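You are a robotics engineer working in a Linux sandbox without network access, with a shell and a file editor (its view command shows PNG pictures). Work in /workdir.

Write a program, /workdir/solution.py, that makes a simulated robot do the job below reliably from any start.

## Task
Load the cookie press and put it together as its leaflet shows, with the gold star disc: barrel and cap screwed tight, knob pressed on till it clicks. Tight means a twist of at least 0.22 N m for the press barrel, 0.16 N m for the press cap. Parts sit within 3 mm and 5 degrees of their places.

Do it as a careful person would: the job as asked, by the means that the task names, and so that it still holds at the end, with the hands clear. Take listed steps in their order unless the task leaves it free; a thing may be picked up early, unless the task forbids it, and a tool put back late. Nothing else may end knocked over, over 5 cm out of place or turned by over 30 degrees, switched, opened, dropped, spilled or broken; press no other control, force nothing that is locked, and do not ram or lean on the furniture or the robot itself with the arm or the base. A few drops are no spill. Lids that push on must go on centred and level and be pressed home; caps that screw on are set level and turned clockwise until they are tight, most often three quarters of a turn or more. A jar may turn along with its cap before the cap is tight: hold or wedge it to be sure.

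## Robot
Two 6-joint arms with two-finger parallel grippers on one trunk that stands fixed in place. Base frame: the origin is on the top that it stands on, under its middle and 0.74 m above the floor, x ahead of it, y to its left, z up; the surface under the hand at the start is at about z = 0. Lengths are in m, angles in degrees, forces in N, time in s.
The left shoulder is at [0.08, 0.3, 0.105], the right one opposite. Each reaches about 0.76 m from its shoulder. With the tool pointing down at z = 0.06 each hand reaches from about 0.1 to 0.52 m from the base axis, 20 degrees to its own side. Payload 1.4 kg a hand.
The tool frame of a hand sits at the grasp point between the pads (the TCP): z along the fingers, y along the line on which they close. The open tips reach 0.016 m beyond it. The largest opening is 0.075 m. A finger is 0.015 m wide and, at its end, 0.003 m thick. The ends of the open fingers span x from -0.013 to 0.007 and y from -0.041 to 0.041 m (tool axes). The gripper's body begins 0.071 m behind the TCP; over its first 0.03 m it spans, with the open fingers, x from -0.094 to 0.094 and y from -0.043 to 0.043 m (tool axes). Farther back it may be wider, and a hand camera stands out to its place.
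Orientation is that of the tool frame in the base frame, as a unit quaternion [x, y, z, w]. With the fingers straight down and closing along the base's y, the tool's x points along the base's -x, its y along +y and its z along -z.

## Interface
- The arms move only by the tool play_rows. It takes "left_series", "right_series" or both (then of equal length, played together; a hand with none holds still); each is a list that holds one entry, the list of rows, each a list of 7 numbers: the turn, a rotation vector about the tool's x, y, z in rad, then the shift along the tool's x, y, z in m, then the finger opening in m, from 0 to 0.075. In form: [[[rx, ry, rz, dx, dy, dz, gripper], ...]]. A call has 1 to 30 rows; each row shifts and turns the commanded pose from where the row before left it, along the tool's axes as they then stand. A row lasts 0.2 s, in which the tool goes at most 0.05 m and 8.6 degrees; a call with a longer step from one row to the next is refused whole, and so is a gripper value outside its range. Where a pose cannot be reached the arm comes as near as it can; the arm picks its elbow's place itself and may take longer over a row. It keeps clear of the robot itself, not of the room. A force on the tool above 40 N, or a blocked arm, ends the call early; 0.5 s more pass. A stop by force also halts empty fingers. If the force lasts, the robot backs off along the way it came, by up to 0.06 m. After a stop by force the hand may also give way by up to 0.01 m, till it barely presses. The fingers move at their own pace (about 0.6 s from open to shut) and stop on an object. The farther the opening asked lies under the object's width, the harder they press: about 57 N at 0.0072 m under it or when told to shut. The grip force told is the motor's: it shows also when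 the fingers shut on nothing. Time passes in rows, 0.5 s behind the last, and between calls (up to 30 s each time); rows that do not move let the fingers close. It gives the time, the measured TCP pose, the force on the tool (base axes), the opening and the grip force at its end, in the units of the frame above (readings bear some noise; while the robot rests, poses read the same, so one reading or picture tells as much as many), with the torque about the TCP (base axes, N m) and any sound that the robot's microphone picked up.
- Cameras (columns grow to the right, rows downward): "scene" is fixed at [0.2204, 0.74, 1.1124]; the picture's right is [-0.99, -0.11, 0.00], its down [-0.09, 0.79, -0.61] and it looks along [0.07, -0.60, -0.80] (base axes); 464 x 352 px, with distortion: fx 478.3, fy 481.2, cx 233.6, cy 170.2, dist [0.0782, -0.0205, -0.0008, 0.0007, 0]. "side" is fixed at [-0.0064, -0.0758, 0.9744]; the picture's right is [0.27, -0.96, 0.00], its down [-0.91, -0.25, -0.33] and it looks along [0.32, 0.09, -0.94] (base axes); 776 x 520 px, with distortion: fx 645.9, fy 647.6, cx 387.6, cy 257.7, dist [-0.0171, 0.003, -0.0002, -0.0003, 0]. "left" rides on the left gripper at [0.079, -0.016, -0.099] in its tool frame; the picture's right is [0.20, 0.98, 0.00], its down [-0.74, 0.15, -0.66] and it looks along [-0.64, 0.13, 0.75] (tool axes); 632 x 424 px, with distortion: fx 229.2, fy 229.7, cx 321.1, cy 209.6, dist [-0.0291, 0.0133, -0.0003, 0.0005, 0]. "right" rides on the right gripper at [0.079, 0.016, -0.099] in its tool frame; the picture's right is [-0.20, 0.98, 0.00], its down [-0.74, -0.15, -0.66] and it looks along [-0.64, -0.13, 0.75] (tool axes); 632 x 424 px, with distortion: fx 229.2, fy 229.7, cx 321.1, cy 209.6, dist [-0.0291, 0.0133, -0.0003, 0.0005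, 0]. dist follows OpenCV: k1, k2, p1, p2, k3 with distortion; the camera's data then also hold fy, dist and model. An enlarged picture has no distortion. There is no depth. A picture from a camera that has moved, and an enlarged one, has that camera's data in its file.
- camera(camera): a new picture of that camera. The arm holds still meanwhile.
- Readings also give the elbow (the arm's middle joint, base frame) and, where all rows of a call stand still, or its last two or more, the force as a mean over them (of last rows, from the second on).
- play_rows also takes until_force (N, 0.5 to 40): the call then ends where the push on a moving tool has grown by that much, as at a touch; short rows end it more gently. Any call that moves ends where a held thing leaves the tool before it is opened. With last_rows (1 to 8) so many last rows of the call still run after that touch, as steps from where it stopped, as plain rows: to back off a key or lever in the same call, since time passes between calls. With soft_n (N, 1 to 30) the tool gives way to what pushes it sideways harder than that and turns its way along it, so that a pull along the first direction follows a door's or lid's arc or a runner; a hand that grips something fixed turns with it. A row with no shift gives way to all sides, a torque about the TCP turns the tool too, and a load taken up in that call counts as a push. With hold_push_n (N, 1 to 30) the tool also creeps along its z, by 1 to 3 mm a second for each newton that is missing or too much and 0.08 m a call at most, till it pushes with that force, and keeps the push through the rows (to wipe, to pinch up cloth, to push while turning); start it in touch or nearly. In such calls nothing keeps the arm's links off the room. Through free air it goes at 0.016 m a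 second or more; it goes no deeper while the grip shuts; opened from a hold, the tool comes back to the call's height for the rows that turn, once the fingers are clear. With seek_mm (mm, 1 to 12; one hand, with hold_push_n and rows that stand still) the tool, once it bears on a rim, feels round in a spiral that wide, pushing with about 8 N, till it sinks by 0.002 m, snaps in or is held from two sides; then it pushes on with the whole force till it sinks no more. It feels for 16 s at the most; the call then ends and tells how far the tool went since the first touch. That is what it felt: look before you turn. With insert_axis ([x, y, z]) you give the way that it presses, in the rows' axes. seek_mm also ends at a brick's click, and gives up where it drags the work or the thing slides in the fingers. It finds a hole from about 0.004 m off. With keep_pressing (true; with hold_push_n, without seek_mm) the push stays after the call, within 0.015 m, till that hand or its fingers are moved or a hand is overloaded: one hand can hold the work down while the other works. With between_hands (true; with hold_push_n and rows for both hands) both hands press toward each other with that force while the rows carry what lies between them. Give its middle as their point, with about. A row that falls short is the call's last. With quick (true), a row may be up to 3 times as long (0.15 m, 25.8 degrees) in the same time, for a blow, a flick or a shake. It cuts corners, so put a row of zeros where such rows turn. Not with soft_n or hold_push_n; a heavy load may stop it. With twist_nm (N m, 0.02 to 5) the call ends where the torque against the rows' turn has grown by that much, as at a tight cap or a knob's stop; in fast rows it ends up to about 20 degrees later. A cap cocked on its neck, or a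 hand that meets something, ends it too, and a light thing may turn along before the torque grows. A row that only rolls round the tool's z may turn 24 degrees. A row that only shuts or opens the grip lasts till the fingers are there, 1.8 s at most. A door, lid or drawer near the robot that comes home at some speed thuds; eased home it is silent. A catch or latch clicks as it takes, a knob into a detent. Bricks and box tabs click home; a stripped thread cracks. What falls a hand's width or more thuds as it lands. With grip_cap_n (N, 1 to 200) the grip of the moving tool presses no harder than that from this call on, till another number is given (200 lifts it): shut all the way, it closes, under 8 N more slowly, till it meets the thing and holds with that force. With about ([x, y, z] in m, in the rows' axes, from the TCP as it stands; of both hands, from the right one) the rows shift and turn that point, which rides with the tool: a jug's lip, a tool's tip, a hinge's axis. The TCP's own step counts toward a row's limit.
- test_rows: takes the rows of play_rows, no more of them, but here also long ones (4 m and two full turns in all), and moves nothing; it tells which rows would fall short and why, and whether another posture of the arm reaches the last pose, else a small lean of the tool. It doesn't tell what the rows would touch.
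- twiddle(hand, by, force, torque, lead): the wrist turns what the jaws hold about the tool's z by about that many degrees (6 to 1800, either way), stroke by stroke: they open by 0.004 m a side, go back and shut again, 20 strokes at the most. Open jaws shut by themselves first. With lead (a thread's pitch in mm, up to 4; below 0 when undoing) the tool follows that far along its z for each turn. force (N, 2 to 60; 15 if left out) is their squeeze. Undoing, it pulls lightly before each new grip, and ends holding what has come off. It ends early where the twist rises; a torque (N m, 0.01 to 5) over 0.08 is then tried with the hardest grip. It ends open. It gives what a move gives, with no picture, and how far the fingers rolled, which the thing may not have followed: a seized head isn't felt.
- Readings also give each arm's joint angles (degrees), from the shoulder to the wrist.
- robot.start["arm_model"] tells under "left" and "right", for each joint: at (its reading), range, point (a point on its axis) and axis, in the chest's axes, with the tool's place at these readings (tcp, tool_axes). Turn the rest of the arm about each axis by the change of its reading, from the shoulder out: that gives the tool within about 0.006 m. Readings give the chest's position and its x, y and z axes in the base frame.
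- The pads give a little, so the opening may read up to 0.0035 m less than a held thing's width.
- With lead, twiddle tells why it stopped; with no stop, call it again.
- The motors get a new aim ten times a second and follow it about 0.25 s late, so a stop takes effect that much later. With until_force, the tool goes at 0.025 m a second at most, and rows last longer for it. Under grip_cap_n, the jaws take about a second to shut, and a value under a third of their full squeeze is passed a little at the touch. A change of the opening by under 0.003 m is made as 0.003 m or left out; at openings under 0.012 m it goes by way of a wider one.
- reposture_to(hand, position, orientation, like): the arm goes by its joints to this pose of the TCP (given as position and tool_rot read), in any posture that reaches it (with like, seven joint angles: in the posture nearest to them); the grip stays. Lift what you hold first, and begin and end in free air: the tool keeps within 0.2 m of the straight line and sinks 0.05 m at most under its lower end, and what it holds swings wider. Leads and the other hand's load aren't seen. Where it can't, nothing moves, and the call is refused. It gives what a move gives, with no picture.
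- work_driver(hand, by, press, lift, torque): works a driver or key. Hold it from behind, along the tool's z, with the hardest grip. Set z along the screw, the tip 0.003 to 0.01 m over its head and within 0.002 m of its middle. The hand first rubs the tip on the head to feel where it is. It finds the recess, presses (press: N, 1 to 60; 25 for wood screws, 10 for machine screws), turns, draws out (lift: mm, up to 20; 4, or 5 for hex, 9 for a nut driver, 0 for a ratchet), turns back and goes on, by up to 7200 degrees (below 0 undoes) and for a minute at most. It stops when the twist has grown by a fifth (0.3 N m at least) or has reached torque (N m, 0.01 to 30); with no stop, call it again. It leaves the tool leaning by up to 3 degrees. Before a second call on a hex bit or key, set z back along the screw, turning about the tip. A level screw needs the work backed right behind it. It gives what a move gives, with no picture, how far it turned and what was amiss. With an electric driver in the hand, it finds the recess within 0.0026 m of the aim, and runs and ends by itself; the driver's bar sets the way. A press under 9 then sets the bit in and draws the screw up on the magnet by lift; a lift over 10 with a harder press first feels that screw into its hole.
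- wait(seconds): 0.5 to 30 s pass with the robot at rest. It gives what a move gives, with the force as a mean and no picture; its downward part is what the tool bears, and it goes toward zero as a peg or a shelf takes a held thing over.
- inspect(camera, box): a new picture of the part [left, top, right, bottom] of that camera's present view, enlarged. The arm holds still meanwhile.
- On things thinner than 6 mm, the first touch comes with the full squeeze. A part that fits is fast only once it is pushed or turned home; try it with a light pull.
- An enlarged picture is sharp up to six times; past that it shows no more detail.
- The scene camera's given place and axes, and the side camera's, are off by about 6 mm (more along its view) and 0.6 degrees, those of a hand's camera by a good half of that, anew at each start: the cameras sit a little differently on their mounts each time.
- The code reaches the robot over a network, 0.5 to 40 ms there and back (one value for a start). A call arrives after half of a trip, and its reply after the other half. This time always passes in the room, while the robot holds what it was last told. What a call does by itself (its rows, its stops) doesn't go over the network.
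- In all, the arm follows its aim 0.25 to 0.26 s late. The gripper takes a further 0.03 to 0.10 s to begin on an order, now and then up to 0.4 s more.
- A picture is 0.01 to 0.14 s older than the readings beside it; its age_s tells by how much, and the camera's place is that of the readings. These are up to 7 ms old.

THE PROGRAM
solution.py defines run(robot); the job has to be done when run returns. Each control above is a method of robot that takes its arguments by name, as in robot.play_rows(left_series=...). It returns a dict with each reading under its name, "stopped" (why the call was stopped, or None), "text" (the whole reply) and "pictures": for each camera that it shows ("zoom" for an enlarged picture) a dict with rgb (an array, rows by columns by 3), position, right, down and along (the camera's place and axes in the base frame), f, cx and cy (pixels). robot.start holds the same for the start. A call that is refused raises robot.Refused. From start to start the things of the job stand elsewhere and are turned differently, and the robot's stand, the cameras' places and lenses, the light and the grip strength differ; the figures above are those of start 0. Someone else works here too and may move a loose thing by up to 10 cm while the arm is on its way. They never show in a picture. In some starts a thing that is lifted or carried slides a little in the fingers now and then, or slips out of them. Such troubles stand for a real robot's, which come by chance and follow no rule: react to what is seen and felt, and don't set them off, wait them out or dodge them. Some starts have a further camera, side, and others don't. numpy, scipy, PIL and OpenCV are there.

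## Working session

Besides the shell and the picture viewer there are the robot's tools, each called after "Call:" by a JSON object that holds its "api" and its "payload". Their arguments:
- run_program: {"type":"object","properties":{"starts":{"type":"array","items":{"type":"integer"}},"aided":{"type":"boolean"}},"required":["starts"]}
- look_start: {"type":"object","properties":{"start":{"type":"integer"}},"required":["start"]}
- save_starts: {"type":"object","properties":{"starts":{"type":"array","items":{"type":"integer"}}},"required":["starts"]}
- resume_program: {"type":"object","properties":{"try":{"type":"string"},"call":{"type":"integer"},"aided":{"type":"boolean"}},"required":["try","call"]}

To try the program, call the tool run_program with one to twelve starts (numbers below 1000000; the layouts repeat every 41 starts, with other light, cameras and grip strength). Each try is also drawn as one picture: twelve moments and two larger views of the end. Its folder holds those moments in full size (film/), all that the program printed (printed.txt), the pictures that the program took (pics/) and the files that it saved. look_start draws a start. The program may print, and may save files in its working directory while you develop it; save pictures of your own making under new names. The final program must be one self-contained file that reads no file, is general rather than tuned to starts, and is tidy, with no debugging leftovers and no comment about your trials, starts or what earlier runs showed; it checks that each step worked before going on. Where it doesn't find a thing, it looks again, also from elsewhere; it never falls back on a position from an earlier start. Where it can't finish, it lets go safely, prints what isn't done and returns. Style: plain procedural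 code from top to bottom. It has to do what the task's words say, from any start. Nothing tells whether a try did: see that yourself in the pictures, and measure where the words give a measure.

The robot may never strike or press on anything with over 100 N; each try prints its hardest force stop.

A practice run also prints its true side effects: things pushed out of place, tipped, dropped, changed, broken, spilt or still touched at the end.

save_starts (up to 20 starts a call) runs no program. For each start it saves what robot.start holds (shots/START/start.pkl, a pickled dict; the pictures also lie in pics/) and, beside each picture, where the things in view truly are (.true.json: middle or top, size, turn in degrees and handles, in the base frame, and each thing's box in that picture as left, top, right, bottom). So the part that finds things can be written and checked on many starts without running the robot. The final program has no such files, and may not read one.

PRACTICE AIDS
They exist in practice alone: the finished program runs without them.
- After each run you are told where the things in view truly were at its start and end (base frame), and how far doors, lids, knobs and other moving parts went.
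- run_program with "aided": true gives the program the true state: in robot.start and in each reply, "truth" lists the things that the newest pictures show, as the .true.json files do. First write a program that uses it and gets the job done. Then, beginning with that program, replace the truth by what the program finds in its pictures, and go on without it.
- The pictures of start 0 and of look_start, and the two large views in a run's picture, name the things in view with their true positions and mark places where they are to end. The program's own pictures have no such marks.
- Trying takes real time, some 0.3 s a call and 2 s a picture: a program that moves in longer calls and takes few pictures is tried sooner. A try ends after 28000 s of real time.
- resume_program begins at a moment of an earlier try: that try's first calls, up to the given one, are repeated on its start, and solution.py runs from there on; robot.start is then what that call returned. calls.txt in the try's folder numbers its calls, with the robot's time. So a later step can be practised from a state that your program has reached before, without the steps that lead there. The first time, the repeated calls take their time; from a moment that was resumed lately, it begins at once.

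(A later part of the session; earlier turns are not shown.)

```bash
cd /workdir && cat src/a_arm.py src/b_sight.py
```

```text
"""Load the cookie press and put it together.

Lengths are in mm and angles in degrees; a pose is a 4x4 matrix. A part's pose has its origin in
the middle of the face that ends up lowest, and its z along the part's axis.
"""
from functools import lru_cache

import cv2
import numpy as np
from numpy.linalg import inv, norm
from scipy.optimize import least_squares
from scipy.sparse.csgraph import dijkstra
from scipy.spatial.distance import cdist
from scipy.spatial.transform import Rotation

X, Y, Z = np.eye(3)
HANDS = ("right", "left")
SIDE = {"right": -1, "left": 1}

job = {}      # the robot, its last reply, the leaflet, and what has been seen and fitted so far
arms = {}     # for each hand: joints, finger gap, arm error, camera mount and what it holds
places = {}   # the last known pose of each loose part


class Trouble(Exception):
    """A step did not work out."""


def attempt(step, *arguments):
    """Run a step; whether it went without trouble."""
    try:
        step(*arguments)
    except (Trouble, job["robot"].Refused) as trouble:
        print("trouble:", trouble)
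        return False
    return True


# ---------------------------------------------------------------- geometry

def unit(v):
    return v / (norm(v, axis=-1, keepdims=True) + 1e-12)


def sin(degrees):
    return np.sin(np.radians(degrees))


def cos(degrees):
    return np.cos(np.radians(degrees))


def atan(y, x):
    return np.degrees(np.arctan2(y, x))


def angle_between(a, b):
    return atan(norm(np.cross(a, b), axis=-1), np.sum(a * b, axis=-1))


def shift(offset):
    offset = np.asarray(offset, float)
    pose = np.tile(np.eye(4), offset.shape[:-1] + (1, 1))
    pose[..., :3, 3] = offset
    return pose


def spin(axis, degrees=1.0):
    """The turn about an axis; without an angle, the axis is a rotation vector."""
    vector = np.asarray(axis, float) * np.radians(degrees)[..., None]
    pose = shift(0 * vector)
    turns = Rotation.from_rotvec(vector.reshape(-1, 3)).as_matrix()
    pose[..., :3, :3] = turns.reshape(vector.shape + (3,))
    return pose


def turn_of(pose):
    return Rotation.from_matrix(pose[..., :3, :3]).as_rotvec(degrees=True)


def swing(a, b):
    """The shortest turn that takes direction a to direction b."""
    return spin(unit(np.cross(a, b) + 1e-9 * X), angle_between(a, b))


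def apply(pose, points):
    return points @ np.swapaxes(pose[..., :3, :3], -1, -2) + pose[..., None, :3, 3]


def origin(pose, height=0.0):
    return pose[..., :3, 3] + height * pose[..., :3, 2]


def axis_of(pose):
    return pose[..., :3, 2]


# ---------------------------------------------------------------- the arms

UPPER_ARM, FOREARM, FOREARM_BEND, WRIST_LINK = 264.0, 252.3, 13.76, 74.0
TOOL = np.array([44.0, 0.0, 166.3])
LOWEST = np.array([-148.0, -88.0, 2.0, -88.0, -88.0, -118.0])
HIGHEST = np.array([148.0, 118.0, 175.0, 88.0, 88.0, 118.0])
STIFFNESS = np.radians([80.0, 80.0, 80.0, 10.0, 10.0, 10.0])  # N m for each degree
# An arm's error: six joint offsets, the lean of its base about x and y, and a shift.
USUAL_ERROR = np.array([0.0, 0.45, 0.4, 0.0, 0.0, 0.0, 0.0, -1.0, 0.0, 0.0, 3.0])
ERROR_SPREAD = np.array([0.5, 0.4, 0.5, 3.0, 1.5, 1.5, 0.2, 0.3, 3.0, 3.0, 3.0])
MOUNT = {"left": shift([79.0, -16.0, -99.0]) @ spin([-34.37, -27.95, 74.70]),
         "right": shift([79.0, 16.0, -99.0]) @ spin([-29.50, -36.26, 96.80])}


def base_of(hand):
    return np.array([60.0, 300.0 * SIDE[hand], 105.0])


def links(hand, joints):
    """The poses of upper arm, forearm, wrist link and tool, as the joints read."""
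    q = np.moveaxis(np.asarray(joints, float), -1, 0)
    upper = shift(base_of(hand)) @ spin(Z, q[0]) @ shift(20 * X) @ spin(Y, q[1])
    fore = upper @ shift(UPPER_ARM * Z) @ spin(Y, q[2] - FOREARM_BEND)
    wrist = fore @ shift(FOREARM * Z) @ spin(Y, q[3] + FOREARM_BEND)
    tool = wrist @ shift(WRIST_LINK * Z) @ spin(X, q[4]) @ spin(Z, q[5]) @ shift(TOOL)
    return upper, fore, wrist, tool


def solve_joints(hand, tool):
    """The joints at which the tool reads this pose; NaN out of reach."""
    centre = origin(tool @ shift(-TOOL)) - base_of(hand)
    yaw = atan(centre[..., 1], centre[..., 0])
    along = axis_of(spin(Z, -yaw) @ tool)
    pitch = atan(along[..., 0], along[..., 2]) % 360
    side = -atan(along[..., 1], np.hypot(along[..., 0], along[..., 2]))
    rest = spin(X, -side) @ spin(Y, -pitch) @ spin(Z, -yaw) @ tool
    out = norm(centre[..., :2], axis=-1) - 20 - WRIST_LINK * sin(pitch)
    up = centre[..., 2] - WRIST_LINK * cos(pitch)
    fold = (out ** 2 + up ** 2 - UPPER_ARM ** 2 - FOREARM ** 2) / (2 * UPPER_ARM * FOREARM)
    bend = np.degrees(np.arccos(np.where(abs(fold) < 1, fold, np.nan)))
    shoulder = atan(out, up) - atan(FOREARM * sin(bend), UPPER_ARM + FOREARM * fold)
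    elbow = bend + FOREARM_BEND
    roll = atan(rest[..., 1, 0], rest[..., 0, 0])
    return np.stack([yaw, shoulder, elbow, pitch - shoulder - elbow, side, roll], axis=-1)


def joint_room(joints):
    """How far the nearest joint is from its limit."""
    return np.nan_to_num(np.minimum(joints - LOWEST, HIGHEST - joints), nan=-99).min(axis=-1)


def joint_error(joints, error):
    """The joints' offsets, and the sag of the wrist under the gripper's weight."""
    sag = np.zeros(np.shape(joints))
    sag[..., 3] = 0.95 * sin(joints[..., 1:4].sum(axis=-1))
    sag[..., 4] = -0.84 * sin(joints[..., 4])
    return error[:6] + sag


def base_error(hand, error):
    """The arm is zeroed in its rest pose, so there only the error's shift remains."""
    rest = shift([400.0, 300.0 * SIDE[hand], 120.0]) @ spin(Y, 180)
    joints = solve_joints(hand, rest)
    lean = spin([error[6], error[7], 0.0])
    reached = lean @ links(hand, joints + joint_error(joints, error))[3]
    return shift(origin(rest) - origin(reached) + error[8:]) @ lean


def true_links(hand, joints, error=None):
    error = arms[hand]["error"] if error is None else error
    base = base_error(hand, error)
    return [base @ link for link in links(hand, joints + joint_error(joints, error))]


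def tool_pose(hand):
    """Where the tool truly is."""
    return true_links(hand, arms[hand]["joints"])[3]


def joints_for(hand, tool):
    """The joint readings at which the tool truly has this pose."""
    error = arms[hand]["error"]
    joints = solve_joints(hand, inv(base_error(hand, error)) @ tool)
    return joints - joint_error(joints - error[:6], error)


def take_readings(reply):
    job["reply"] = reply
    for hand in HANDS:
        tool = shift(1000 * np.array(reply[hand + "_position"]))
        tool[:3, :3] = Rotation.from_quat(reply[hand + "_tool_rot"]).as_matrix()
        angles = posture(hand, np.delete(reply[hand + "_joint angles"], 2) - np.array([0, 0, 0, 0, 90, 0]))
        arms[hand]["joints"] = (angles + solve_joints(hand, tool)) / 2
        arms[hand]["gap"] = 1000 * reply[hand + "_finger_gap"]
    return reply


def play(hand, rows, **options):
    """Play rows; after a stop, or short of a row, the robot goes on from where it is."""
    for first in range(0, len(rows), 30):
        series = [[row + [arms[hand]["opening"] / 1000] for row in rows[first:first + 30]]]
        reply = take_readings(job["robot"].play_rows(**{hand + "_series": series}, **options))
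        if reply["stopped"] or "out of reach" in reply["text"]:
            arms[hand]["command"] = arms[hand]["joints"]
            return reply["stopped"] or "out of reach"
    return None


def drive(hand, path, step, **options):
    """Lead the command through these postures, evenly in joint space; what stopped it, or None."""
    rows = []
    for start, end in zip([arms[hand]["command"], *path], path):
        count = 1
        while True:
            poses = links(hand, np.linspace(start, end, count + 1))[3]
            moves = inv(poses[:-1]) @ poses[1:]
            excess = max(norm(origin(moves), axis=1).max() / step, norm(turn_of(moves), axis=1).max() / 8)
            if excess <= 1:
                break
            count = max(count + 1, int(count * excess))
        rows += np.c_[np.radians(turn_of(moves)), origin(moves) / 1000].tolist()
    arms[hand]["command"] = path[-1]
    return play(hand, rows, **options)


def set_fingers(hand, opening, force=200):
    arms[hand]["opening"] = float(np.clip(opening, 0, 75))
    play(hand, [[0.0] * 6], grip_cap_n=force)
    play(hand, [[0.0] * 6] * 2)


def levers(hand, joints, point):
    """Each joint's torque for a unit force (N) and a unit torque (N m) at a point of the tool."""
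    tool = true_links(hand, joints)[3]
    nudges = true_links(hand, joints + 0.01 * np.eye(6))[3] @ inv(tool)
    return np.c_[(apply(nudges, point[None])[:, 0] - point) / 1000, np.radians(turn_of(nudges))] / np.radians(0.01)


def pushing(hand, joints, point, force):
    """The command that makes the soft joints push with this force while they stand at these angles."""
    return joints + levers(hand, joints, point)[:, :3] @ force / STIFFNESS


def load_at(hand, point):
    """The force and torque that the tool exerts, from how far the joints trail their command."""
    joints = arms[hand]["joints"]
    likely = np.array([4.0, 4.0, 20.0, 0.15, 0.15, 1.0])
    slopes = levers(hand, joints, point) * likely / STIFFNESS[:, None]
    trail = arms[hand]["command"] - joints
    return likely * np.linalg.solve(slopes.T @ slopes + 0.1 * np.eye(6), slopes.T @ trail)


def strain(hand):
    """By how many degrees the joints trail their command; friction alone makes up to one."""
    return abs(arms[hand]["command"] - arms[hand]["joints"]).max()


def zero_strain(hand):
    """In free air, what the joints trail by beyond friction is load or drift of the command."""
    trail = arms[hand]["command"] - arms[hand]["joints"]
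    arms[hand]["command"] = arms[hand]["joints"] + np.clip(trail, -0.4, 0.4)


def relax(hand):
    """Take any push off the joints, so that the hand doesn't spring on when it lets go."""
    for limit in (0.7, 0.9, 1.3, 1.8):
        if strain(hand) < limit:
            break
        drive(hand, [arms[hand]["joints"]], 8)


# ---------------------------------------------------------------- the parts

# Sections through the round parts: radius, height, and whether that corner shows as an edge.
DISC = [(0, 0, 0), (22.8, 0, 1), (22.8, 4, 1), (0, 4, 0)]
DOUGH = [(0, 0, 0), (17.6, 0, 1), (19.5, 2, 1), (19.5, 22, 1), (17.6, 24, 1), (0, 24, 0)]
SECTIONS = {
    "foot": [(36, 0, 0), (40, 0, 1), (40, 2.9, 0), (41, 2.9, 1), (41, 7, 1), (29.8, 21.5, 0),
             (29.45, 34, 1), (25.95, 34, 1), (24.6, 32.6, 1), (24.6, 20, 1), (18.9, 20, 1),
             (18.9, 15.8, 1)],
    "gold disc": DISC, "silver disc": DISC, "black disc": DISC,
    "barrel": [(20.7, 0, 1), (23.8, 0, 1), (23.8, 11.3, 1), (26.5, 11.5, 1), (26.5, 22, 1),
               (23.5, 22, 1), (23.5, 93, 0), (23.8, 93, 1), (23.8, 105, 1), (22, 105, 1),
               (20.7, 103.7, 1), (20.7, 93, 1), (23.4, 93, 0), (23.4, 11.3, 0), (20.7, 11.3, 1)],
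    "brown dough": DOUGH, "cream dough": DOUGH, "pink dough": DOUGH,
    "plunger": [(0, 0, 0), (20, 0, 1), (20, 10.2, 1), (5.42, 10.2, 1), (5.42, 72, 1),
                (3.7, 72, 0), (3.7, 83, 1), (0, 83, 0)],
    "cap": [(24, 0, 1), (27.8, 0, 0), (28.45, 0.6, 1), (28.45, 15.2, 1), (27.8, 16, 1),
            (7.6, 16, 1), (6.06, 14.5, 1), (6.06, 11.6, 1), (7.6, 10, 1), (24, 10, 0)],
    "collar": [(7.6, 0, 1), (12.3, 0, 1), (13, 0.7, 1), (13, 13.3, 1), (12.3, 14, 1),
               (7.6, 14, 1), (6.1, 12.5, 1), (6.1, 1.5, 1)],
    "knob": [(4.1, 0, 1), (10.92, 0, 1), (10.92, 10.6, 1), (18.87, 15.4, 1), (18.87, 24.8, 1),
             (14.5, 28, 0), (8, 29.4, 0), (0, 30, 0), (0, 12, 0), (4.1, 12, 0)],
    "mouth": [(20.7, 0, 1), (23.8, 0, 1), (23.8, 12, 1), (22, 12, 1), (20.7, 10.7, 1)],
    "rod": [(0, 0, 0), (5.42, 0, 0), (5.42, 20, 1), (3.7, 20, 0), (3.7, 31, 1), (0, 31, 0)],
}
RADIUS = {name: max(r for r, z, edge in corners) for name, corners in SECTIONS.items()}
LENGTH = {name: max(z for r, z, edge in corners) for name, corners in SECTIONS.items()}

# The edges of a finger that the hand's camera sees, in the tool frame with y from the pad.
FINGER = np.array([(7.2, 21.9, -49.4), (7.4, 6.4, -12.8), (6.9, 1.9, 14.3), (6.2, -0.6, 14.6),
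                   (-5.5, -0.8, 13.3), (-45.7, 1.4, -31.0)])


def alone(name):
    """A shape lists parts on one axis, each with the height at which it begins."""
    return ((name, 0.0),)


def extent(shape):
    """The lowest and the highest point of a shape on its axis, and its radius."""
    return (min(height for name, height in shape),
            max(height + LENGTH[name] for name, height in shape),
            max(RADIUS[name] for name, height in shape))


def lowest_point(name, poses):
    corners = np.array(SECTIONS[name])
    upward = axis_of(poses)[..., 2:]
    drop = corners[:, 1] * upward - corners[:, 0] * np.sqrt(np.maximum(1 - upward ** 2, 0))
    return origin(poses)[..., 2] + drop.min(axis=-1)


@lru_cache(maxsize=50)
def solid_of(shape):
    """The inside of a shape, as a map over height and radius in quarters of a mm."""
    solid = np.zeros((1000, 200), np.uint8)
    for name, height in shape:
        corners = np.array(SECTIONS[name])[:, :2] + [0, height + 2]
        cv2.fillPoly(solid, [np.int32(corners * 64)], 1, shift=4)
    return cv2.erode(solid, np.ones((3, 3), np.uint8)) > 0


@lru_cache(maxsize=3000)
def contour(shape, out, up, step, pieces=None):
    """Points on a shape's rims and sides as seen from (out, 0, up): place, direction, visible."""
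    samples = []
    for name, height in pieces or shape:
        corners = np.array(SECTIONS[name], float) + [0, height, 0]
        for (r, z, edge), (dr, dz, _) in zip(corners, np.roll(corners, -1, axis=0) - corners):
            count = max(8, int(2 * np.pi * r / step)) if edge else 0
            for turn in (np.arange(count) + 0.5) * 360 / max(count, 1):
                samples.append((r, z, turn, 0, 1, 0, 1))
            if dz > 0.5 and r > 0:
                graze = (dz * r + dr * (up - z)) / (dz * max(out, 1e-3))
                turn = np.degrees(np.arccos(np.clip(graze, -1, 1)))
                count = max(1, int(np.hypot(dr, dz) / step))
                samples += [(r + share * dr, z + share * dz, sign * turn, dr, 0, dz, abs(graze) < 1)
                            for share in (np.arange(count) + 0.5) / count for sign in (1, -1)]
    r, z, turn, dr, around, dz, visible = np.array(samples).T
    c, s = cos(turn), sin(turn)
    points = np.c_[r * c, r * s, z]
    directions = unit(np.c_[dr * c - around * s, dr * s + around * c, dz])
    steps = np.r_[np.arange(0.7, 10, 0.7), np.arange(10, 110, 1.5)]
    rays = points[:, None] + unit([out, 0, up] - points)[:, None] * steps[:, None]
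    row = np.clip(4 * rays[..., 2] + 8.5, 0, 999).astype(int)
    column = np.clip(4 * norm(rays[..., :2], axis=-1) + 0.5, 0, 199).astype(int)
    return points, directions, (visible > 0) & ~solid_of(shape)[row, column].any(axis=1)


def facing(poses, eye):
    """The same poses, rolled about their axes so that x points to the eye's side."""
    seen = origin(inv(poses) @ eye)
    return poses @ spin(Z, atan(seen[..., 1], seen[..., 0])), norm(seen[..., :2], axis=-1), seen[..., 2]


# ---------------------------------------------------------------- pictures

WHOLE_VIEW = (0, 0, 632, 424)
FOCAL, CENTRE = 229.0, np.array([321.0, 210.0])
DIRECTIONS = 12


def eye_pose(hand):
    return tool_pose(hand) @ arms[hand]["mount"]


def project(picture, points):
    seen = apply(inv(picture["eye"]), points)
    return picture["centre"] + picture["focal"] * seen[..., :2] / np.maximum(seen[..., 2:], 1)


def pixel_values(image, pixels, outside):
    column, row = np.moveaxis(np.rint(pixels).astype(int), -1, 0)
    inside = (column >= 0) & (row >= 0) & (column < image.shape[1]) & (row < image.shape[0])
    return np.where(inside, image[row * inside, column * inside], outside)


def cover(picture, points):
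    """Mark what lies behind the hull of these points as hidden."""
    hull = cv2.convexHull(np.int32(np.clip(project(picture, points), -9999, 9999)))
    cv2.fillConvexPoly(picture["open"], hull, 0)
    cv2.polylines(picture["open"], [hull], True, 0, int(picture["focal"] / 100) + 2)


def take_picture(hand, box=WHOLE_VIEW):
    shot = job["robot"].inspect(camera=hand, box=[int(side) for side in box])["pictures"]["zoom"]
    rgb = np.float32(shot["rgb"])
    picture = {"hand": hand, "rgb": rgb, "tone": np.sqrt(rgb + 8), "eye": eye_pose(hand),
               "focal": shot["f"], "centre": np.array([shot["cx"], shot["cy"]]),
               "open": np.ones(rgb.shape[:2], np.uint8)}
    tool, half = tool_pose(hand), arms[hand]["gap"] / 2
    for side in (1, -1):
        for piece in ([*FINGER[1:5], (7.4, 0, -13), (-30, 6, -13), (-30, 0, -13)],
                      [*FINGER[:2], (7.4, 0, -13), (7, 0, -58), (-30, 6, -13), (-30, 0, -13),
                       (-94, 0, -58), (-94, 20, -58)]):
            cover(picture, apply(tool, (np.array(piece) + half * Y) * [1, side, 1]))
    cover(picture, apply(tool, np.array([(x, y, z) for x in (2, -94) for y in (-44, 44)
                                         for z in (-66, -90)])))
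    return picture


def close_up(hand, point, radius):
    """An enlarged picture of a ball about this point, or None where that is out of view."""
    seen = apply(inv(eye_pose(hand)), point[None])[0]
    middle = CENTRE + FOCAL * seen[:2] / max(seen[2], 1)
    if np.any(middle < 0) or np.any(middle > WHOLE_VIEW[2:]):
        return None
    half = max(FOCAL * radius * norm(seen) / seen[2] ** 2, 32)
    return take_picture(hand, np.clip(np.r_[middle - half, middle + half], 0, WHOLE_VIEW[2:] * 2))


def edge_distances(picture):
    """For each direction, a map of the distance to the nearest edge that runs that way."""
    if "distances" not in picture:
        tone = cv2.GaussianBlur(picture["tone"], (0, 0), 0.8 + picture["focal"] / 2000)
        slope = cv2.Sobel(tone, -1, 1, 0) + 1j * cv2.Sobel(tone, -1, 0, 1)
        slope = 100 * np.sqrt((slope ** 2).sum(axis=2))
        faint = max(40, 2.5 * np.median(abs(slope)))
        edges = cv2.Canny(np.int16(slope.real), np.int16(slope.imag), faint, 1.6 * faint,
                          L2gradient=True) > 0
        way = (np.angle(slope) / np.pi + 0.5) * DIRECTIONS
        maps = []
        for k in range(DIRECTIONS):
            along = abs((way - k + DIRECTIONS / 2) % DIRECTIONS - DIRECTIONS / 2) < 1.3
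            maps.append(cv2.distanceTransform(np.uint8(~(edges & along)), cv2.DIST_L2, 3))
        picture["distances"] = np.where(picture["open"] > 0, np.minimum(maps, 999), np.nan)
    return picture["distances"]


def edge_support(picture, points, directions, width):
    """How well the picture bears out an edge at each point: 0 to 1, NaN where it is hidden."""
    maps = edge_distances(picture)
    pixels = project(picture, points)
    step = project(picture, points + 0.5 * directions) - pixels
    way = np.rint(np.arctan2(step[..., 1], step[..., 0]) / np.pi * DIRECTIONS).astype(int)
    column, row = np.moveaxis(np.rint(pixels).astype(int), -1, 0)
    inside = (column >= 0) & (row >= 0) & (column < maps.shape[2]) & (row < maps.shape[1])
    distance = np.where(inside, maps[way % DIRECTIONS, row * inside, column * inside], np.nan)
    return 1 / (1 + (distance / width) ** 2)


def rate_poses(picture, shape, poses, width, step, pieces=None):
    """The share of a shape's contour that shows in the picture, for many poses at once."""
    low, high, radius = extent(shape)
    middle = (low + high) / 2
    poses, out, up = facing(poses, picture["eye"])
    away = 1.3 ** round(np.log(np.median(np.hypot(out, up - middle))) / np.log(1.3))
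    rises, which = np.unique(4 * np.rint(atan(up - middle, out) / 4), return_inverse=True)
    ratings = np.zeros(len(poses))
    for k, rise in enumerate(rises):
        points, directions, visible = contour(shape, away * cos(rise), middle + away * sin(rise), step, pieces)
        group = poses[which == k]
        support = edge_support(picture, apply(group, points[visible]),
                               directions[visible] @ np.swapaxes(group[:, :3, :3], 1, 2), width)
        ratings[which == k] = np.nan_to_num(support, nan=0.35).mean(axis=1)
    return ratings


def scatter(poses, pivot, count, distance, angle):
    """Random poses about these, turned about the point at the pivot's height on their axes."""
    poses = np.repeat(poses.reshape(-1, 4, 4), count, axis=0)
    noise = job["random"].normal(size=(2, len(poses), 3))
    noise[:, ::count] = 0
    return (shift(noise[0] * distance) @ poses @ shift(pivot * Z) @ spin(noise[1] * angle)
            @ shift(-pivot * Z))


def edge_equations(picture, points, directions, pivot, width):
    """Normal equations for the shift and turn that bring these edges onto the picture's."""
    pixels = project(picture, points)
    along = unit(project(picture, points + 0.1 * directions) - pixels)
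    across = np.c_[-along[:, 1], along[:, 0]]
    blur = round(max(0.9, width / 4), 1)
    if blur not in picture:
        picture[blur] = cv2.GaussianBlur(picture["tone"], (0, 0), blur)
    pace = max(0.5, blur / 2)
    reach = int((2.5 * width + 1) / pace) + 2
    offsets = pace * np.arange(-reach, reach + 1)
    tones = 0
    for aside in (-1.5 * blur, 0, 1.5 * blur):
        grid = np.float32((pixels + aside * along)[:, None] + offsets[:, None] * across[:, None])
        tones += cv2.remap(picture[blur], grid, None, cv2.INTER_LINEAR, None, cv2.BORDER_REPLICATE)
    contrast = norm(tones[:, 2:] - tones[:, :-2], axis=2) * blur / pace / 2.4
    before, here, after = contrast[:, :-2], contrast[:, 1:-1], contrast[:, 2:]
    offsets = offsets[2:-2] + pace / 2 * (before - after) / np.minimum(before - 2 * here + after, -1e-6)
    weights = ((here > before) & (here >= after)) * here ** 2 / (here ** 2 + 0.25)
    weights = weights * np.exp(-0.5 * (offsets / width) ** 2)
    best = np.arange(len(points)), weights.argmax(axis=1)
    in_view = pixel_values(picture["open"], pixels, 0)
    weight, offset = weights[best] * in_view, offsets[best] * (weights[best] > 0)
    pull = np.stack([((project(picture, points + 0.1 * way) - pixels) * across).sum(axis=1) * 10
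                     for way in (X, Y, Z)], axis=1)
    slopes = np.c_[pull, np.radians(np.cross(points - pivot, pull))]
    trust = weight / max(width, 2.0) ** 2
    return (slopes.T * trust) @ slopes, slopes.T @ (trust * offset), weight.sum(), in_view.sum()


def polish(picture, shape, pose, expected, spread, widths=(3, 2, 1.2, 1.2)):
    """Fit a shape to the picture's edges; spread tells how far it may lie from what is expected."""
    low, high, radius = extent(shape)
    middle = (low + high) / 2
    prior = np.diag(1 / np.repeat(spread, 3) ** 2)
    for width in widths:
        pose, out, up = facing(pose, picture["eye"])
        points, directions, visible = contour(shape, float(out), float(up), min(1.5, radius / 14))
        for _ in range(3):
            pivot = origin(pose, middle)
            matrix, vector, weight, in_view = edge_equations(
                picture, apply(pose, points[visible]), directions[visible] @ pose[:3, :3].T, pivot, width)
            astray = np.r_[pivot - origin(expected, middle), turn_of(swing(axis_of(expected), axis_of(pose)))]
            roll = np.r_[0, 0, 0, axis_of(pose)]
            step = np.linalg.solve(matrix + prior + 1e3 * np.outer(roll, roll), vector - prior @ astray)
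            pose = shift(pivot + step[:3]) @ spin(step[3:]) @ shift(-pivot) @ pose
    return pose, weight / max(in_view, 0.6 * visible.sum())


def fit_shape(picture, shape, guesses, spread):
    """The pose near these guesses that best explains the picture, and its rating from 0 to 1."""
    low, high, radius = extent(shape)
    middle = (low + high) / 2
    guesses = guesses.reshape(-1, 4, 4)
    scale = picture["focal"] / max(apply(inv(picture["eye"]), origin(guesses, middle))[0, 2], 30)
    size = np.hypot(radius, high - middle)
    distance, angle = spread
    poses = scatter(guesses, middle, 1500 // len(guesses), distance, angle)
    for _ in range(7):
        slack = max(distance, np.radians(angle) * size / 2)
        ratings = rate_poses(picture, shape, poses, max(1.2, slack * scale / 4), round(size / 7))
        poses = poses[np.argsort(-ratings)[:20]]
        best = poses[[0, 4, 12]]
        distance, angle = 0.6 * distance, 0.65 * angle
        poses = scatter(poses, middle, 30, distance, angle)
    if len(guesses) == 1:
        fits = [polish(picture, shape, pose, guesses[0], spread) for pose in (*best, guesses[0])]
    else:
        fits = [polish(picture, shape, pose, pose, spread) for pose in best]
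    return max(fits, key=lambda fit: fit[1])


def calibrate_mount(hand):
    """Find how the camera sits on the hand from the outlines of the fingers."""
    views = []
    for opening in (75, 30, 0):
        set_fingers(hand, opening)
        picture = take_picture(hand, (160, 130, 480, 344))
        picture["open"][:], picture["eye"] = 1, MOUNT[hand]
        points, directions = [], []
        for side in (1, -1):
            corners = (FINGER + arms[hand]["gap"] / 2 * Y) * [1, side, 1]
            for k, count in enumerate((16, 12, 2, 4 * (opening > 60), 16 * (opening > 15))):
                run = corners[k + 1] - corners[k]
                points += [corners[k] + (share + 0.5) / count * run for share in range(count)]
                directions += [unit(run)] * count
        views.append((picture, np.array(points), np.array(directions)))
    offsets = np.zeros((1, 3))
    for spread in (5, 2.5, 1.2, 0.6):
        offsets = np.repeat(offsets, 3000 // len(offsets), axis=0)
        offsets = offsets + spread * job["random"].normal(size=offsets.shape)
        support = sum(np.nansum(edge_support(picture, points - offsets[:, None], directions, 1 + spread),
                                axis=1) for picture, points, directions in views)
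        offsets = offsets[np.argsort(-support)[:20]]
    prior = np.diag(1 / np.repeat([3.5, 0.3], 3) ** 2)
    pivot, astray = origin(MOUNT[hand]), np.r_[offsets[0], 0, 0, 0]
    for width in np.repeat([4, 2, 1.2], 4):
        arms[hand]["mount"] = shift(pivot + astray[:3]) @ spin(astray[3:]) @ shift(-pivot) @ MOUNT[hand]
        matrix, vector = prior.copy(), -prior @ astray
        for picture, points, directions in views:
            picture["eye"] = arms[hand]["mount"]
            equations = edge_equations(picture, points, directions, pivot, width)
            matrix, vector = matrix + equations[0], vector - equations[1]
        astray += np.linalg.solve(matrix, vector)
```

```bash
cd /workdir && cat src/c_find.py src/d_plan.py
```

```text
# ---------------------------------------------------------------- finding things

# A paint is log(red / green), log(blue / green) and log(green), each beyond that of the table's
# wood, followed by how much each may vary.
TEAL = (-0.8, 0.28, 0.05, 0.3, 0.1, 0.5)
PAPER = (-0.16, 0.22, 0.2, 0.04, 0.06, 0.5)
# For each part: its paint, the height and radius of the painted piece, and the tilts it may rest at.
LOOKS = {
    "cap": (TEAL, 12, 28, (0, 0, 0, 15, 180)),
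    "gold disc": ((0.05, -0.7, 0.1, 0.15, 0.25, 0.5), 3, 23, (0, 0, 0, 15)),
    "foot": ((-0.12, 0.19, 0.0, 0.06, 0.08, 0.6), 20, 40, (0,)),
    "collar": ((0.35, -0.25, -0.05, 0.12, 0.17, 0.4), 9, 13, (0, 0, 25, 90)),
    "pink dough": ((0.24, 0.33, -0.05, 0.07, 0.08, 0.4), 15, 20, (0, 0, 23, 90)),
    "brown dough": ((0.17, 0.09, -0.7, 0.06, 0.06, 0.3), 15, 20, (0, 0, 23, 90)),
    "cream dough": ((-0.09, 0.02, 0.42, 0.06, 0.05, 0.25), 22, 19, (0, 0, 23, 90)),
    "barrel": ((-0.6, 0.26, -0.1, 0.22, 0.1, 0.5), 17, 16, (92, 92, 92, 84, 99, 0, 180)),
    "knob": (TEAL, 20, 18, (0, 0, 20, 62, 94, 160, 180)),
    "plunger": ((-0.16, 0.24, 0.3, 0.04, 0.06, 0.35), 9, 20, (0, 0, 20, 20, 95, 103)),
    "black disc": ((-0.14, 0.26, -0.9, 0.06, 0.09, 0.5), 3, 23, (0,)),
    "silver disc": ((-0.16, 0.24, 0.16, 0.04, 0.06, 0.45), 3, 23, (0,)),
}
# Heights at which parts stand upright until they are moved: on the table, on pegs, on the board.
STANDS_AT = {"foot": 0, "gold disc": 18, "silver disc": 18, "black disc": 18, "cap": 10, "collar": 10}
CELL = 3.0
TABLE = np.stack(np.meshgrid(np.arange(0, 640, CELL), np.arange(-680, 560, CELL), [20.0], indexing="ij"), -1)[:, :, 0]


def colour_logs(picture):
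    if "logs" not in picture:
        picture["logs"] = np.log(cv2.GaussianBlur(picture["rgb"], (0, 0), 0.8) + 4)
    return np.moveaxis(picture["logs"], -1, 0)


def overview(hand):
    """A picture of the camera's whole view; it also tells the colour of the table's wood."""
    picture = take_picture(hand)
    pixels = project(picture, TABLE[20:-25].reshape(-1, 3))
    column, row = np.rint(pixels[pixel_values(picture["open"], pixels, 0) > 0]).astype(int).T
    if len(row) > 500:
        red, green, blue = colour_logs(picture)[:, row, column]
        arms[hand]["wood"].append(np.median([red - green, blue - green, green], axis=1))
    return picture


def likeness(picture, paint):
    """How well each pixel matches a paint; an overexposed channel may be brighter than it reads."""
    reddish, bluish, level = paint[:3] + np.median(arms[picture["hand"]]["wood"], axis=0)
    red, green, blue = colour_logs(picture)
    green = np.where(green > np.log(252), np.maximum(green, blue - bluish), green)
    red = np.where(red > np.log(252), np.maximum(red, green + reddish), red)
    misses = np.stack([red - green - reddish, blue - green - bluish, green - level], axis=-1) / paint[3:]
    return np.float32(np.exp(-0.5 * (misses ** 2).sum(axis=-1)) * picture["open"])


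def painted_spots(picture, name):
    """The places on the table where a patch of this part's paint and size shows."""
    paint, height, radius, tilts = LOOKS[name]
    pixels = np.float32(project(picture, TABLE))
    from_above = cv2.remap(likeness(picture, paint), pixels, None, cv2.INTER_LINEAR)
    patch = (cv2.GaussianBlur(from_above, (0, 0), 0.6 * radius / CELL)
             - 0.8 * cv2.GaussianBlur(from_above, (0, 0), 1.3 * radius / CELL))
    peaks = (patch == cv2.dilate(patch, np.ones((9, 9)))) & (patch > 0.02)
    peaks &= norm(TABLE - origin(picture["eye"]), axis=-1) < 520
    return TABLE[peaks][np.argsort(-patch[peaks])[:6]]


def resting_poses(picture, name, spot, count):
    """Random poses in which a part could lie with its painted piece in line with this spot."""
    paint, height, radius, tilts = LOOKS[name]
    random = job["random"]
    poses = (spin(Z, random.uniform(0, 360, count)) @ spin(Y, random.choice(tilts, count))
             @ spin(random.normal(0, 2, (count, 3))) @ shift(-height * Z))
    level = random.uniform(-3, 20 if "disc" in name else 12, count) - lowest_point(name, poses)
    ray = spot + random.normal(0, 2 + RADIUS[name] / 8, (count, 3)) * [1, 1, 0] - origin(picture["eye"])
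    return shift(origin(picture["eye"]) + ray * ((level - origin(picture["eye"])[2]) / ray[:, 2])[:, None]) @ poses


def has_paint(picture, name, pose):
    """How much of the part's painted piece shows its paint."""
    paint, height, radius, tilts = LOOKS[name]
    points, directions, visible = contour(alone(name), *map(float, facing(pose, picture["eye"])[1:]), 3)
    points = points[abs(points[:, 2] - height) < (6 if name == "barrel" else 23)] - height * Z
    points = np.vstack([share * points for share in (0.6, 0.75, 0.9)]) + height * Z
    pixels = project(picture, apply(facing(pose, picture["eye"])[0], points))
    return np.percentile(pixel_values(likeness(picture, paint), pixels, 0), 75)


def is_taken(name, pose):
    """Whether another part is known to lie there."""
    middle = origin(pose, LOOKS[name][1])
    return any(norm(origin(there, LOOKS[other][1]) - middle) < 0.7 * max(RADIUS[name], RADIUS[other]) + 8
               for other, there in places.items()
               if other != name and not (name == "foot" and other in job["stack"]))


def look_closely(hand, shape, guesses, spread):
    """Fit a shape in an enlarged picture: its pose and rating."""
    low, high, radius = extent(shape)
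    guesses = guesses.reshape(-1, 4, 4)
    middles = origin(guesses, (low + high) / 2)
    size = np.hypot(radius, (high - low) / 2) + np.median(norm(middles - middles[0], axis=1))
    picture = close_up(hand, middles[0], size + 2 * spread[0] + 4)
    return (guesses[0], 0.0) if picture is None else fit_shape(picture, shape, guesses, spread)


def detect(picture, name):
    """Look for a part anywhere in an overview: the poses that bear a close look, with ratings."""
    shape = alone(name) + (("barrel", 24),) * (name == "foot" and "barrel" in job["stack"])
    candidates = []
    for spot in painted_spots(picture, name):
        poses = resting_poses(picture, name, spot, 2000 if LENGTH[name] > 50 else 600)
        ratings = rate_poses(picture, shape, poses, 1.5, round(RADIUS[name] / 4))
        best = np.argsort(-ratings)[:30]
        shiny = name in ("foot", "barrel")
        if ratings[best[0]] > (0.36 if shiny else 0.5) and has_paint(picture, name, poses[best[0]]) > 0.2:
            candidates.append((ratings[best[0]], poses[best]))
    found = []
    for _, guesses in sorted(candidates, key=lambda candidate: -candidate[0])[:3]:
        pose, rating = look_closely(picture["hand"], shape, guesses, (3, 6))
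        odd_tilt = min(abs(angle_between(axis_of(pose), Z) - tilt) for tilt in LOOKS[name][3])
        rating -= 0.004 * odd_tilt
        if rating > 0.5 and has_paint(picture, name, pose) > 0.3:
            found.append((pose, rating))
    return found


def is_resting(name, pose):
    """Whether a part with this pose would lie on the table, a board or a peg."""
    return -7 < lowest_point(name, pose) < (25 if "disc" in name else 17)


def find_leaflet(pictures):
    """Place the leaflet: its z runs up the face from the middle of the lower edge, x into it."""
    half = LEAFLET_WIDTH / 2
    across = np.linspace(12 - half, half - 12, 21)
    on = np.array([(0, y, z) for y in across for z in (6, 30, 55)]
                  + [(0, y, z) for y in across[[0, -1]] for z in range(10, 70, 6)])
    off = np.array([(0, y, z) for y in across for z in (-8, -20)]
                   + [(0, y, z) for y in (-half - 20, -half - 8, half + 8, half + 20) for z in range(5, 65, 6)])
    maps = [np.where(picture["open"] > 0, cv2.dilate(likeness(picture, PAPER), np.ones((3, 3))), np.nan)
            for picture in pictures]
    guesses = job["random"].uniform((340, -320, -8), (640, 220, 8), (2500, 3))
    for spread in (10, 5, 3, 0):
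        poses = shift(guesses * [1, 1, 0]) @ spin(Z, guesses[:, 2]) @ spin(Y, LEAFLET_LEAN)
        ratings = 0
        for picture, paper in zip(pictures, maps):
            for points, sign in ((on, 1), (off, -1)):
                values = pixel_values(paper, project(picture, apply(poses, points)), np.nan)
                ratings = ratings + sign * np.nansum(values - 0.3, axis=1) / len(points)
        best = np.argsort(-ratings)[:20]
        guesses = np.repeat(guesses[best], 25, axis=0)
        guesses += job["random"].normal(0, spread, guesses.shape) * [1, 1, 0.2]
    if ratings[best[0]] > 0.25:
        job["leaflet"] = poses[best[0]]


def find_board(pictures, names):
    """Place the board that carries these parts by its upper edges."""
    carried = np.array([origin(places[name]) for name in names if name in places])
    if len(carried):
        shares = np.linspace(-0.9, 0.9, 10)
        outline = BOARD * np.array([(s, side, 1) for side in (-1, 1) for s in shares]
                                   + [(side, s, 1) for side in (-1, 1) for s in shares])
        directions = np.repeat([X, Y], 20, axis=0)
        guesses = job["random"].uniform((-70, -70, -7), (70, 70, 7), (3000, 3)) + carried.mean(axis=0) * [1, 1, 0]
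        for spread in (4, 2, 1, 0):
            poses = shift(guesses * [1, 1, 0]) @ spin(Z, guesses[:, 2])
            ratings = sum(np.nansum(edge_support(picture, apply(poses, outline), directions, 1.5 + spread / 2) - 0.3, axis=1)
                          for picture in pictures)
            best = np.argsort(-ratings)[:20]
            guesses = np.repeat(guesses[best], 20, axis=0)
            guesses += job["random"].normal(0, spread, guesses.shape) * [1, 1, 0.4]
        job["boards"].append(poses[best[0]])


def without_leaflet(picture):
    """A copy of an overview in which the leaflet, with its drawings of the parts, is hidden."""
    picture = dict(picture, open=picture["open"].copy())
    if job["leaflet"] is not None:
        face = apply(job["leaflet"], np.array([(0, y, z) for y in np.linspace(-0.5, 0.5, 15) * LEAFLET_WIDTH
                                               for z in np.linspace(15, LEAFLET_LENGTH, 8)]))
        face = face[apply(inv(picture["eye"]), face)[:, 2] > 30]
        if len(face):
            cover(picture, face)
    return picture


def sighted_poses(errors):
    """All sightings in the base frame, if the arms have these errors."""
    hands, names, joints, poses, ratings = (np.array(column) for column in zip(*job["sightings"]))
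    ranges = norm(origin(poses) - origin(MOUNT["left"]) * [1, 0, 1], axis=1)
    for hand, error in zip(HANDS, errors):
        mine = hands == hand
        if mine.any():
            poses[mine] = true_links(hand, joints[mine], error)[3] @ poses[mine]
    return names, poses, ratings, (ranges / 220) ** 2


def calibration_misfit(deviations):
    """How far the sightings disagree with each other and with the heights that parts stand at."""
    names, poses, ratings, noise = sighted_poses(USUAL_ERROR + ERROR_SPREAD * deviations.reshape(2, -1))
    misfit, shares = [], []
    for name in set(names) & set(STANDS_AT):
        mine, blur = poses[names == name], noise[names == name, None]
        one, other = np.triu_indices(len(mine), 1)
        alone_misfit = np.c_[origin(mine)[:, 2] - STANDS_AT[name], 100 * axis_of(mine)[:, :2]] / blur
        misfit += [alone_misfit, origin(mine[one] - mine[other], LENGTH[name]) / np.hypot(blur[one], blur[other])]
        shares += [1] * len(mine) + [2 / len(mine)] * len(one)
    misfit = np.vstack(misfit)
    size = (misfit ** 2).sum(axis=1) + 1e-9
    softened = misfit * np.sqrt(np.array(shares) * 9 * np.log1p(size / 9) / size)[:, None]
    return np.r_[softened.ravel(), deviations]


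def calibrate_arms():
    """Fit both arms' errors to all sightings so far."""
    if any(sighting[1] in STANDS_AT for sighting in job["sightings"]):
        deviations = np.ravel([(arms[hand]["error"] - USUAL_ERROR) / ERROR_SPREAD for hand in HANDS])
        deviations = least_squares(calibration_misfit, deviations, max_nfev=25, ftol=1e-4).x
        for hand, row in zip(HANDS, deviations.reshape(2, -1)):
            arms[hand]["error"] = USUAL_ERROR + ERROR_SPREAD * row


def place_sighted_parts():
    """Give each part the pose that most of its sightings agree on; how many do, for each part."""
    places.clear()
    counts = dict.fromkeys(LOOKS, 0)
    if job["sightings"]:
        names, poses, ratings, noise = sighted_poses([arms[hand]["error"] for hand in HANDS])
        for name in LOOKS:
            mine = [k for k in np.flatnonzero(names == name)
                    if is_resting(name, poses[k]) and not is_taken(name, poses[k])]
            if mine:
                ends = origin(poses[mine], LENGTH[name] / 2 if "dough" in name else LENGTH[name])
                agree = norm(ends[:, None] - ends, axis=2) < 12
                votes = agree @ (ratings[mine] - 0.45) + 0.1 * (ratings[mine] - 0.1 * noise[mine])
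                places[name], counts[name] = poses[mine][votes.argmax()], agree[votes.argmax()].sum()
    return counts


def note_sightings(picture, names):
    hand = picture["hand"]
    for name in names:
        for pose, rating in detect(picture, name):
            job["sightings"].append((hand, name, arms[hand]["joints"], inv(tool_pose(hand)) @ pose, rating))


def survey_view(hand, overviews):
    """Take in one view: refine the arms' errors, the leaflet's place and those of the parts."""
    overviews.append(dict(overview(hand), joints=arms[hand]["joints"]))
    if job["leaflet"] is None:
        find_leaflet(overviews[-1:])
    note_sightings(without_leaflet(overviews[-1]), STANDS_AT)
    calibrate_arms()
    for picture in overviews:
        picture["eye"] = true_links(picture["hand"], picture["joints"])[3] @ arms[picture["hand"]]["mount"]
    find_leaflet(overviews)
    counts = place_sighted_parts()
    note_sightings(without_leaflet(overviews[-1]), [name for name in LOOKS if name not in STANDS_AT and counts[name] < 3])
    place_sighted_parts()


# ---------------------------------------------------------------- keeping clear

# Balls that enclose a link, with some room to spare: x, y, z and radius in the link's frame.
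UPPER_BALLS = np.array([(0, 0, z, 45) for z in (0, 70, 140, 205, 264)])
FORE_BALLS = np.array([(-45, 0, 50, 50), (-35, 0, 120, 42), (-18, 0, 190, 42), (0, 0, 252, 50)])
WRIST_BALLS = np.array([(0, 0, 74, 48), (-45, 0, 74, 42), (-80, 0, 74, 42)])
PALM_BALLS = np.array([(-44, 0, -135, 42), (-44, 0, -100, 42), (20, 0, -112, 22), (48, 0, -112, 22)]
                      + [(x, y, -74, 24) for x in (-80, -44, -8) for y in (-30, 0, 30)])
FINGER_BALLS = np.array([(5, 1.5, 13.5, 2.5), (-5, 1.5, 13.5, 2.5), (4, 2.5, 4, 4), (-12, 2.5, 2, 4),
                         (2, 4, -10, 6.5), (-14, 4, -12, 6.5), (-27, 4, -12, 6.5), (-2, 10, -28, 11),
                         (-22, 10, -30, 11), (-41, 10, -30, 11), (-5, 14, -48, 15), (-33, 14, -50, 15),
                         (-60, 14, -48, 15), (-84, 14, -58, 15)])
STAND_BALLS = np.array([(60, y, z, 52) for y in (-300, 300) for z in (20, 70)]
                       + [(-50, 0, z, 55) for z in range(40, 500, 80)])
BOARD = np.array([125.0, 85.0, 10.0])
WALL = 690.0
LEAFLET_WIDTH, LEAFLET_LENGTH, LEAFLET_LEAN = 420.0, 300.0, 28.0


def arm_balls(hand, joints, gap):
    """Centres and radii of the balls about an arm, from the shoulder out to what it holds."""
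    upper, fore, wrist, tool = true_links(hand, joints)
    fingers = FINGER_BALLS + [0, gap / 2, 0, 0]
    on_tool = [PALM_BALLS, [(*origin(MOUNT[hand]), 36)], fingers, fingers * [1, -1, 1, 1]]
    if arms[hand]["held"]:
        name, grasp = arms[hand]["held"]
        heights = np.linspace(8, LENGTH[name] - 8, int(LENGTH[name] / 25) + 1)
        on_tool.append([(*origin(grasp, height), RADIUS[name] + 2) for height in heights])
    groups = ((upper, UPPER_BALLS), (fore, FORE_BALLS), (wrist, WRIST_BALLS), (tool, np.vstack(on_tool)))
    return (np.concatenate([apply(link, balls[:, :3]) for link, balls in groups], axis=-2),
            np.concatenate([balls[:, 3] for link, balls in groups]))


@lru_cache(maxsize=None)
def distances_around(name):
    """The distance from a part, holes left out, as a map over height and radius in mm."""
    inside = np.zeros((330, 140), np.uint8)
    cv2.fillPoly(inside, [np.int32(16 * (np.array(SECTIONS[name])[:, :2] + [0, 110]))], 1, shift=4)
    inside = np.maximum.accumulate(inside[:, ::-1], axis=1)[:, ::-1]
    return cv2.distanceTransform(np.uint8(inside == 0), cv2.DIST_L2, 5)


def box_distance(pose, low, high, points):
    local = apply(inv(pose), points)
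    outside = np.maximum(low - local, local - high)
    return norm(np.maximum(outside, 0), axis=-1) + np.minimum(outside.max(axis=-1), 0)


def room_at(points):
    """The distance from these points to the things on the table."""
    room = WALL - points[..., 0]
    for name, pose in places.items():
        local = apply(inv(pose), points)
        row = np.clip(local[..., 2] + 110.5, 0, 329).astype(int)
        column = np.clip(np.hypot(local[..., 0], local[..., 1]) + 0.5, 0, 139).astype(int)
        room = np.minimum(room, distances_around(name)[row, column])
    for pose in job["boards"]:
        room = np.minimum(room, box_distance(pose, -BOARD - 3, BOARD + [3, 3, 0], points))
    if job["leaflet"] is not None:
        half = LEAFLET_WIDTH / 2 + 6
        room = np.minimum(room, box_distance(job["leaflet"], (-6, -half, -300), (300, half, LEAFLET_LENGTH + 6), points))
    return room


def room_around(hand, joints, gap):
    """The distance from each ball of this arm to anything else, for one posture or many."""
    centres, radii = arm_balls(hand, joints, gap)
    room = np.minimum(centres[..., 2], room_at(centres))
    other = other_hand(hand)
    others = np.vstack([STAND_BALLS, np.column_stack(arm_balls(other, arms[other]["post"], arms[other]["gap"]))])
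    upper, fore = len(UPPER_BALLS), len(UPPER_BALLS) + len(FORE_BALLS)
    apart = cdist(centres[..., upper:, :].reshape(-1, 3), others[:, :3]) - others[:, 3]
    room[..., upper:] = np.minimum(room[..., upper:], apart.min(axis=1).reshape(room[..., upper:].shape))
    own = norm(centres[..., fore:, None, :] - centres[..., None, :upper - 1, :], axis=-1) - radii[:upper - 1]
    room[..., fore:] = np.minimum(room[..., fore:], own.min(axis=-1))
    return room - radii


def clearance(hand, joints, gap):
    return room_around(hand, joints, gap).min(axis=-1)


# ---------------------------------------------------------------- moving

# Postures of the right arm; the left arm's are their mirror images.
PARKED = (-30, -5, 92, 83, 0, 0)
VIEWS = [(41, -17, 106, 79, -11, 42), (52, 11, 69, 81, -10, 69), (45, 6, 92, 56, -35, 100),
         (61, -9, 112, 83, 44, -79), (35, -20, 116, 79, 45, -96), (7, -7, 110, 83, 40, -99)]
FURTHER_VIEWS = []
BLOCKED = 2.5  # a joint that trails its command by more than this has met something
JOINT_WEIGHTS = np.array([1.0, 1.0, 0.8, 0.5, 0.5, 0.3])


def other_hand(hand):
    return HANDS[1 - HANDS.index(hand)]


def posture(hand, joints):
    return np.array(joints, float) * (1 if hand == "right" else np.array([-1, 1, 1, 1, -1, -1]))


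def joint_distance(one, other):
    return norm((one - other) * JOINT_WEIGHTS, axis=-1)


def find_path(hand, goal):
    """Postures that lead to the goal clear of everything, or None."""
    start, gap = arms[hand]["joints"], arms[hand]["gap"]
    start_room, goal_room = clearance(hand, np.array([start, goal]), gap) - 1.5
    random = job["random"]
    nodes = start + random.uniform(-0.1, 1.1, (400, 1)).clip(0, 1) * (goal - start)
    nodes += random.normal(size=(400, 6)) * random.uniform(0.2, 1.5, (400, 1)) * [15, 15, 18, 22, 22, 25]
    nodes = nodes[joint_room(nodes) > 3]
    nodes = np.vstack([start, goal, nodes[clearance(hand, nodes, gap) > 18][:90]])
    lengths = joint_distance(nodes[:, None], nodes) + 5
    checked = set()
    for _ in range(300):
        before = dijkstra(lengths, indices=1, return_predecessors=True)[1]
        if before[0] < 0:
            break
        route = [0]
        while route[-1] != 1:
            route.append(before[route[-1]])
        for one, other in set(zip(route, route[1:])) - checked:
            line = np.linspace(nodes[one], nodes[other], int(lengths[one, other] / 1.2))
            needed = np.minimum(start_room + joint_distance(line, start), goal_room + joint_distance(line, goal))
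            if np.any(clearance(hand, line, gap) < np.minimum(needed, 14)):
                lengths[one, other] = lengths[other, one] = 0
                break
            checked.add((one, other))
        else:
            return list(nodes[route[1:]])
    return None


def miss(hand, goal):
    """By how many mm and degrees the tool reads off this posture."""
    move = inv(links(hand, arms[hand]["joints"])[3]) @ links(hand, goal)[3]
    return norm(origin(move)), norm(turn_of(move))


def settle(hand, goal, tolerance):
    """The joints stick short of their command, so lead it a little beyond what is missing."""
    for _ in range(6):
        distance, angle = miss(hand, goal)
        if distance < tolerance and angle < max(tolerance, 1) or strain(hand) > BLOCKED:
            break
        drive(hand, [arms[hand]["command"] + 0.7 * (goal - arms[hand]["joints"])], 10)


def travel(hand, goal):
    """Go to a posture by a free way, with the other arm at its post."""
    other = other_hand(hand)
    if job["busy"] == other:
        travel(other, arms[other]["post"])
    job["busy"] = hand
    for _ in range(4):
        path = find_path(hand, goal)
        if path:
            stopped = drive(hand, path, 20 if arms[hand]["held"] else 30)
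            if stopped and stopped != "out of reach":
                raise Trouble(f"the {hand} arm was stopped on its way: {stopped}")
            if strain(hand) < BLOCKED:
                zero_strain(hand)
            settle(hand, goal, 3)
            if miss(hand, goal)[0] < 8:
                return
            relax(hand)
    raise Trouble(f"the {hand} arm finds no way")


def straight_path(hand, goal):
    """Postures that take the tool in a straight line to this true pose."""
    start = tool_pose(hand)
    move = inv(start) @ goal
    shares = np.linspace(0, 1, int(max(norm(origin(move)) / 10, norm(turn_of(move)) / 6)) + 2)[1:]
    path = joints_for(hand, start @ shift(shares[:, None] * origin(move)) @ spin(turn_of(move), shares))
    if joint_room(path).min() < -1:
        raise Trouble(f"the {hand} arm can't reach that far")
    return path


def slide(hand, goal, tolerance=1.5, step=12):
    """Move the tool straight to a true pose."""
    path = straight_path(hand, goal)
    stopped = drive(hand, path, step)
    if not stopped:
        settle(hand, path[-1], tolerance)
    if stopped or strain(hand) > BLOCKED and miss(hand, path[-1])[0] > tolerance + 2:
        relax(hand)
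        raise Trouble(f"the {hand} hand did not get there: {stopped or 'it met something'}")


def survey():
    """Look over the table with both hands' cameras."""
    for hand in HANDS:
        slide(hand, shift([-25, 0, 20]) @ tool_pose(hand) @ spin(Y, -10), 5)
        drive(hand, [posture(hand, PARKED)], 30)
    overviews = []
    for hand in HANDS:
        calibrate_mount(hand)
        for view in VIEWS:
            travel(hand, posture(hand, view))
            survey_view(hand, overviews)
    find_board(overviews, ("cap", "collar"))
    find_board(overviews, ("gold disc", "silver disc", "black disc"))


def begin(robot):
    job.update(robot=robot, random=np.random.default_rng(1), leaflet=None, boards=[], sightings=[], busy=None,
               stack={"foot": 0.0}, failures=0, free=HANDS)
    places.clear()
    for hand in HANDS:
        arms[hand] = {"error": USUAL_ERROR, "mount": MOUNT[hand], "opening": 75.0, "held": None,
                      "wood": [], "post": posture(hand, PARKED)}
    take_readings(robot.start)
    for hand in HANDS:
        arms[hand]["command"] = arms[hand]["joints"]
```

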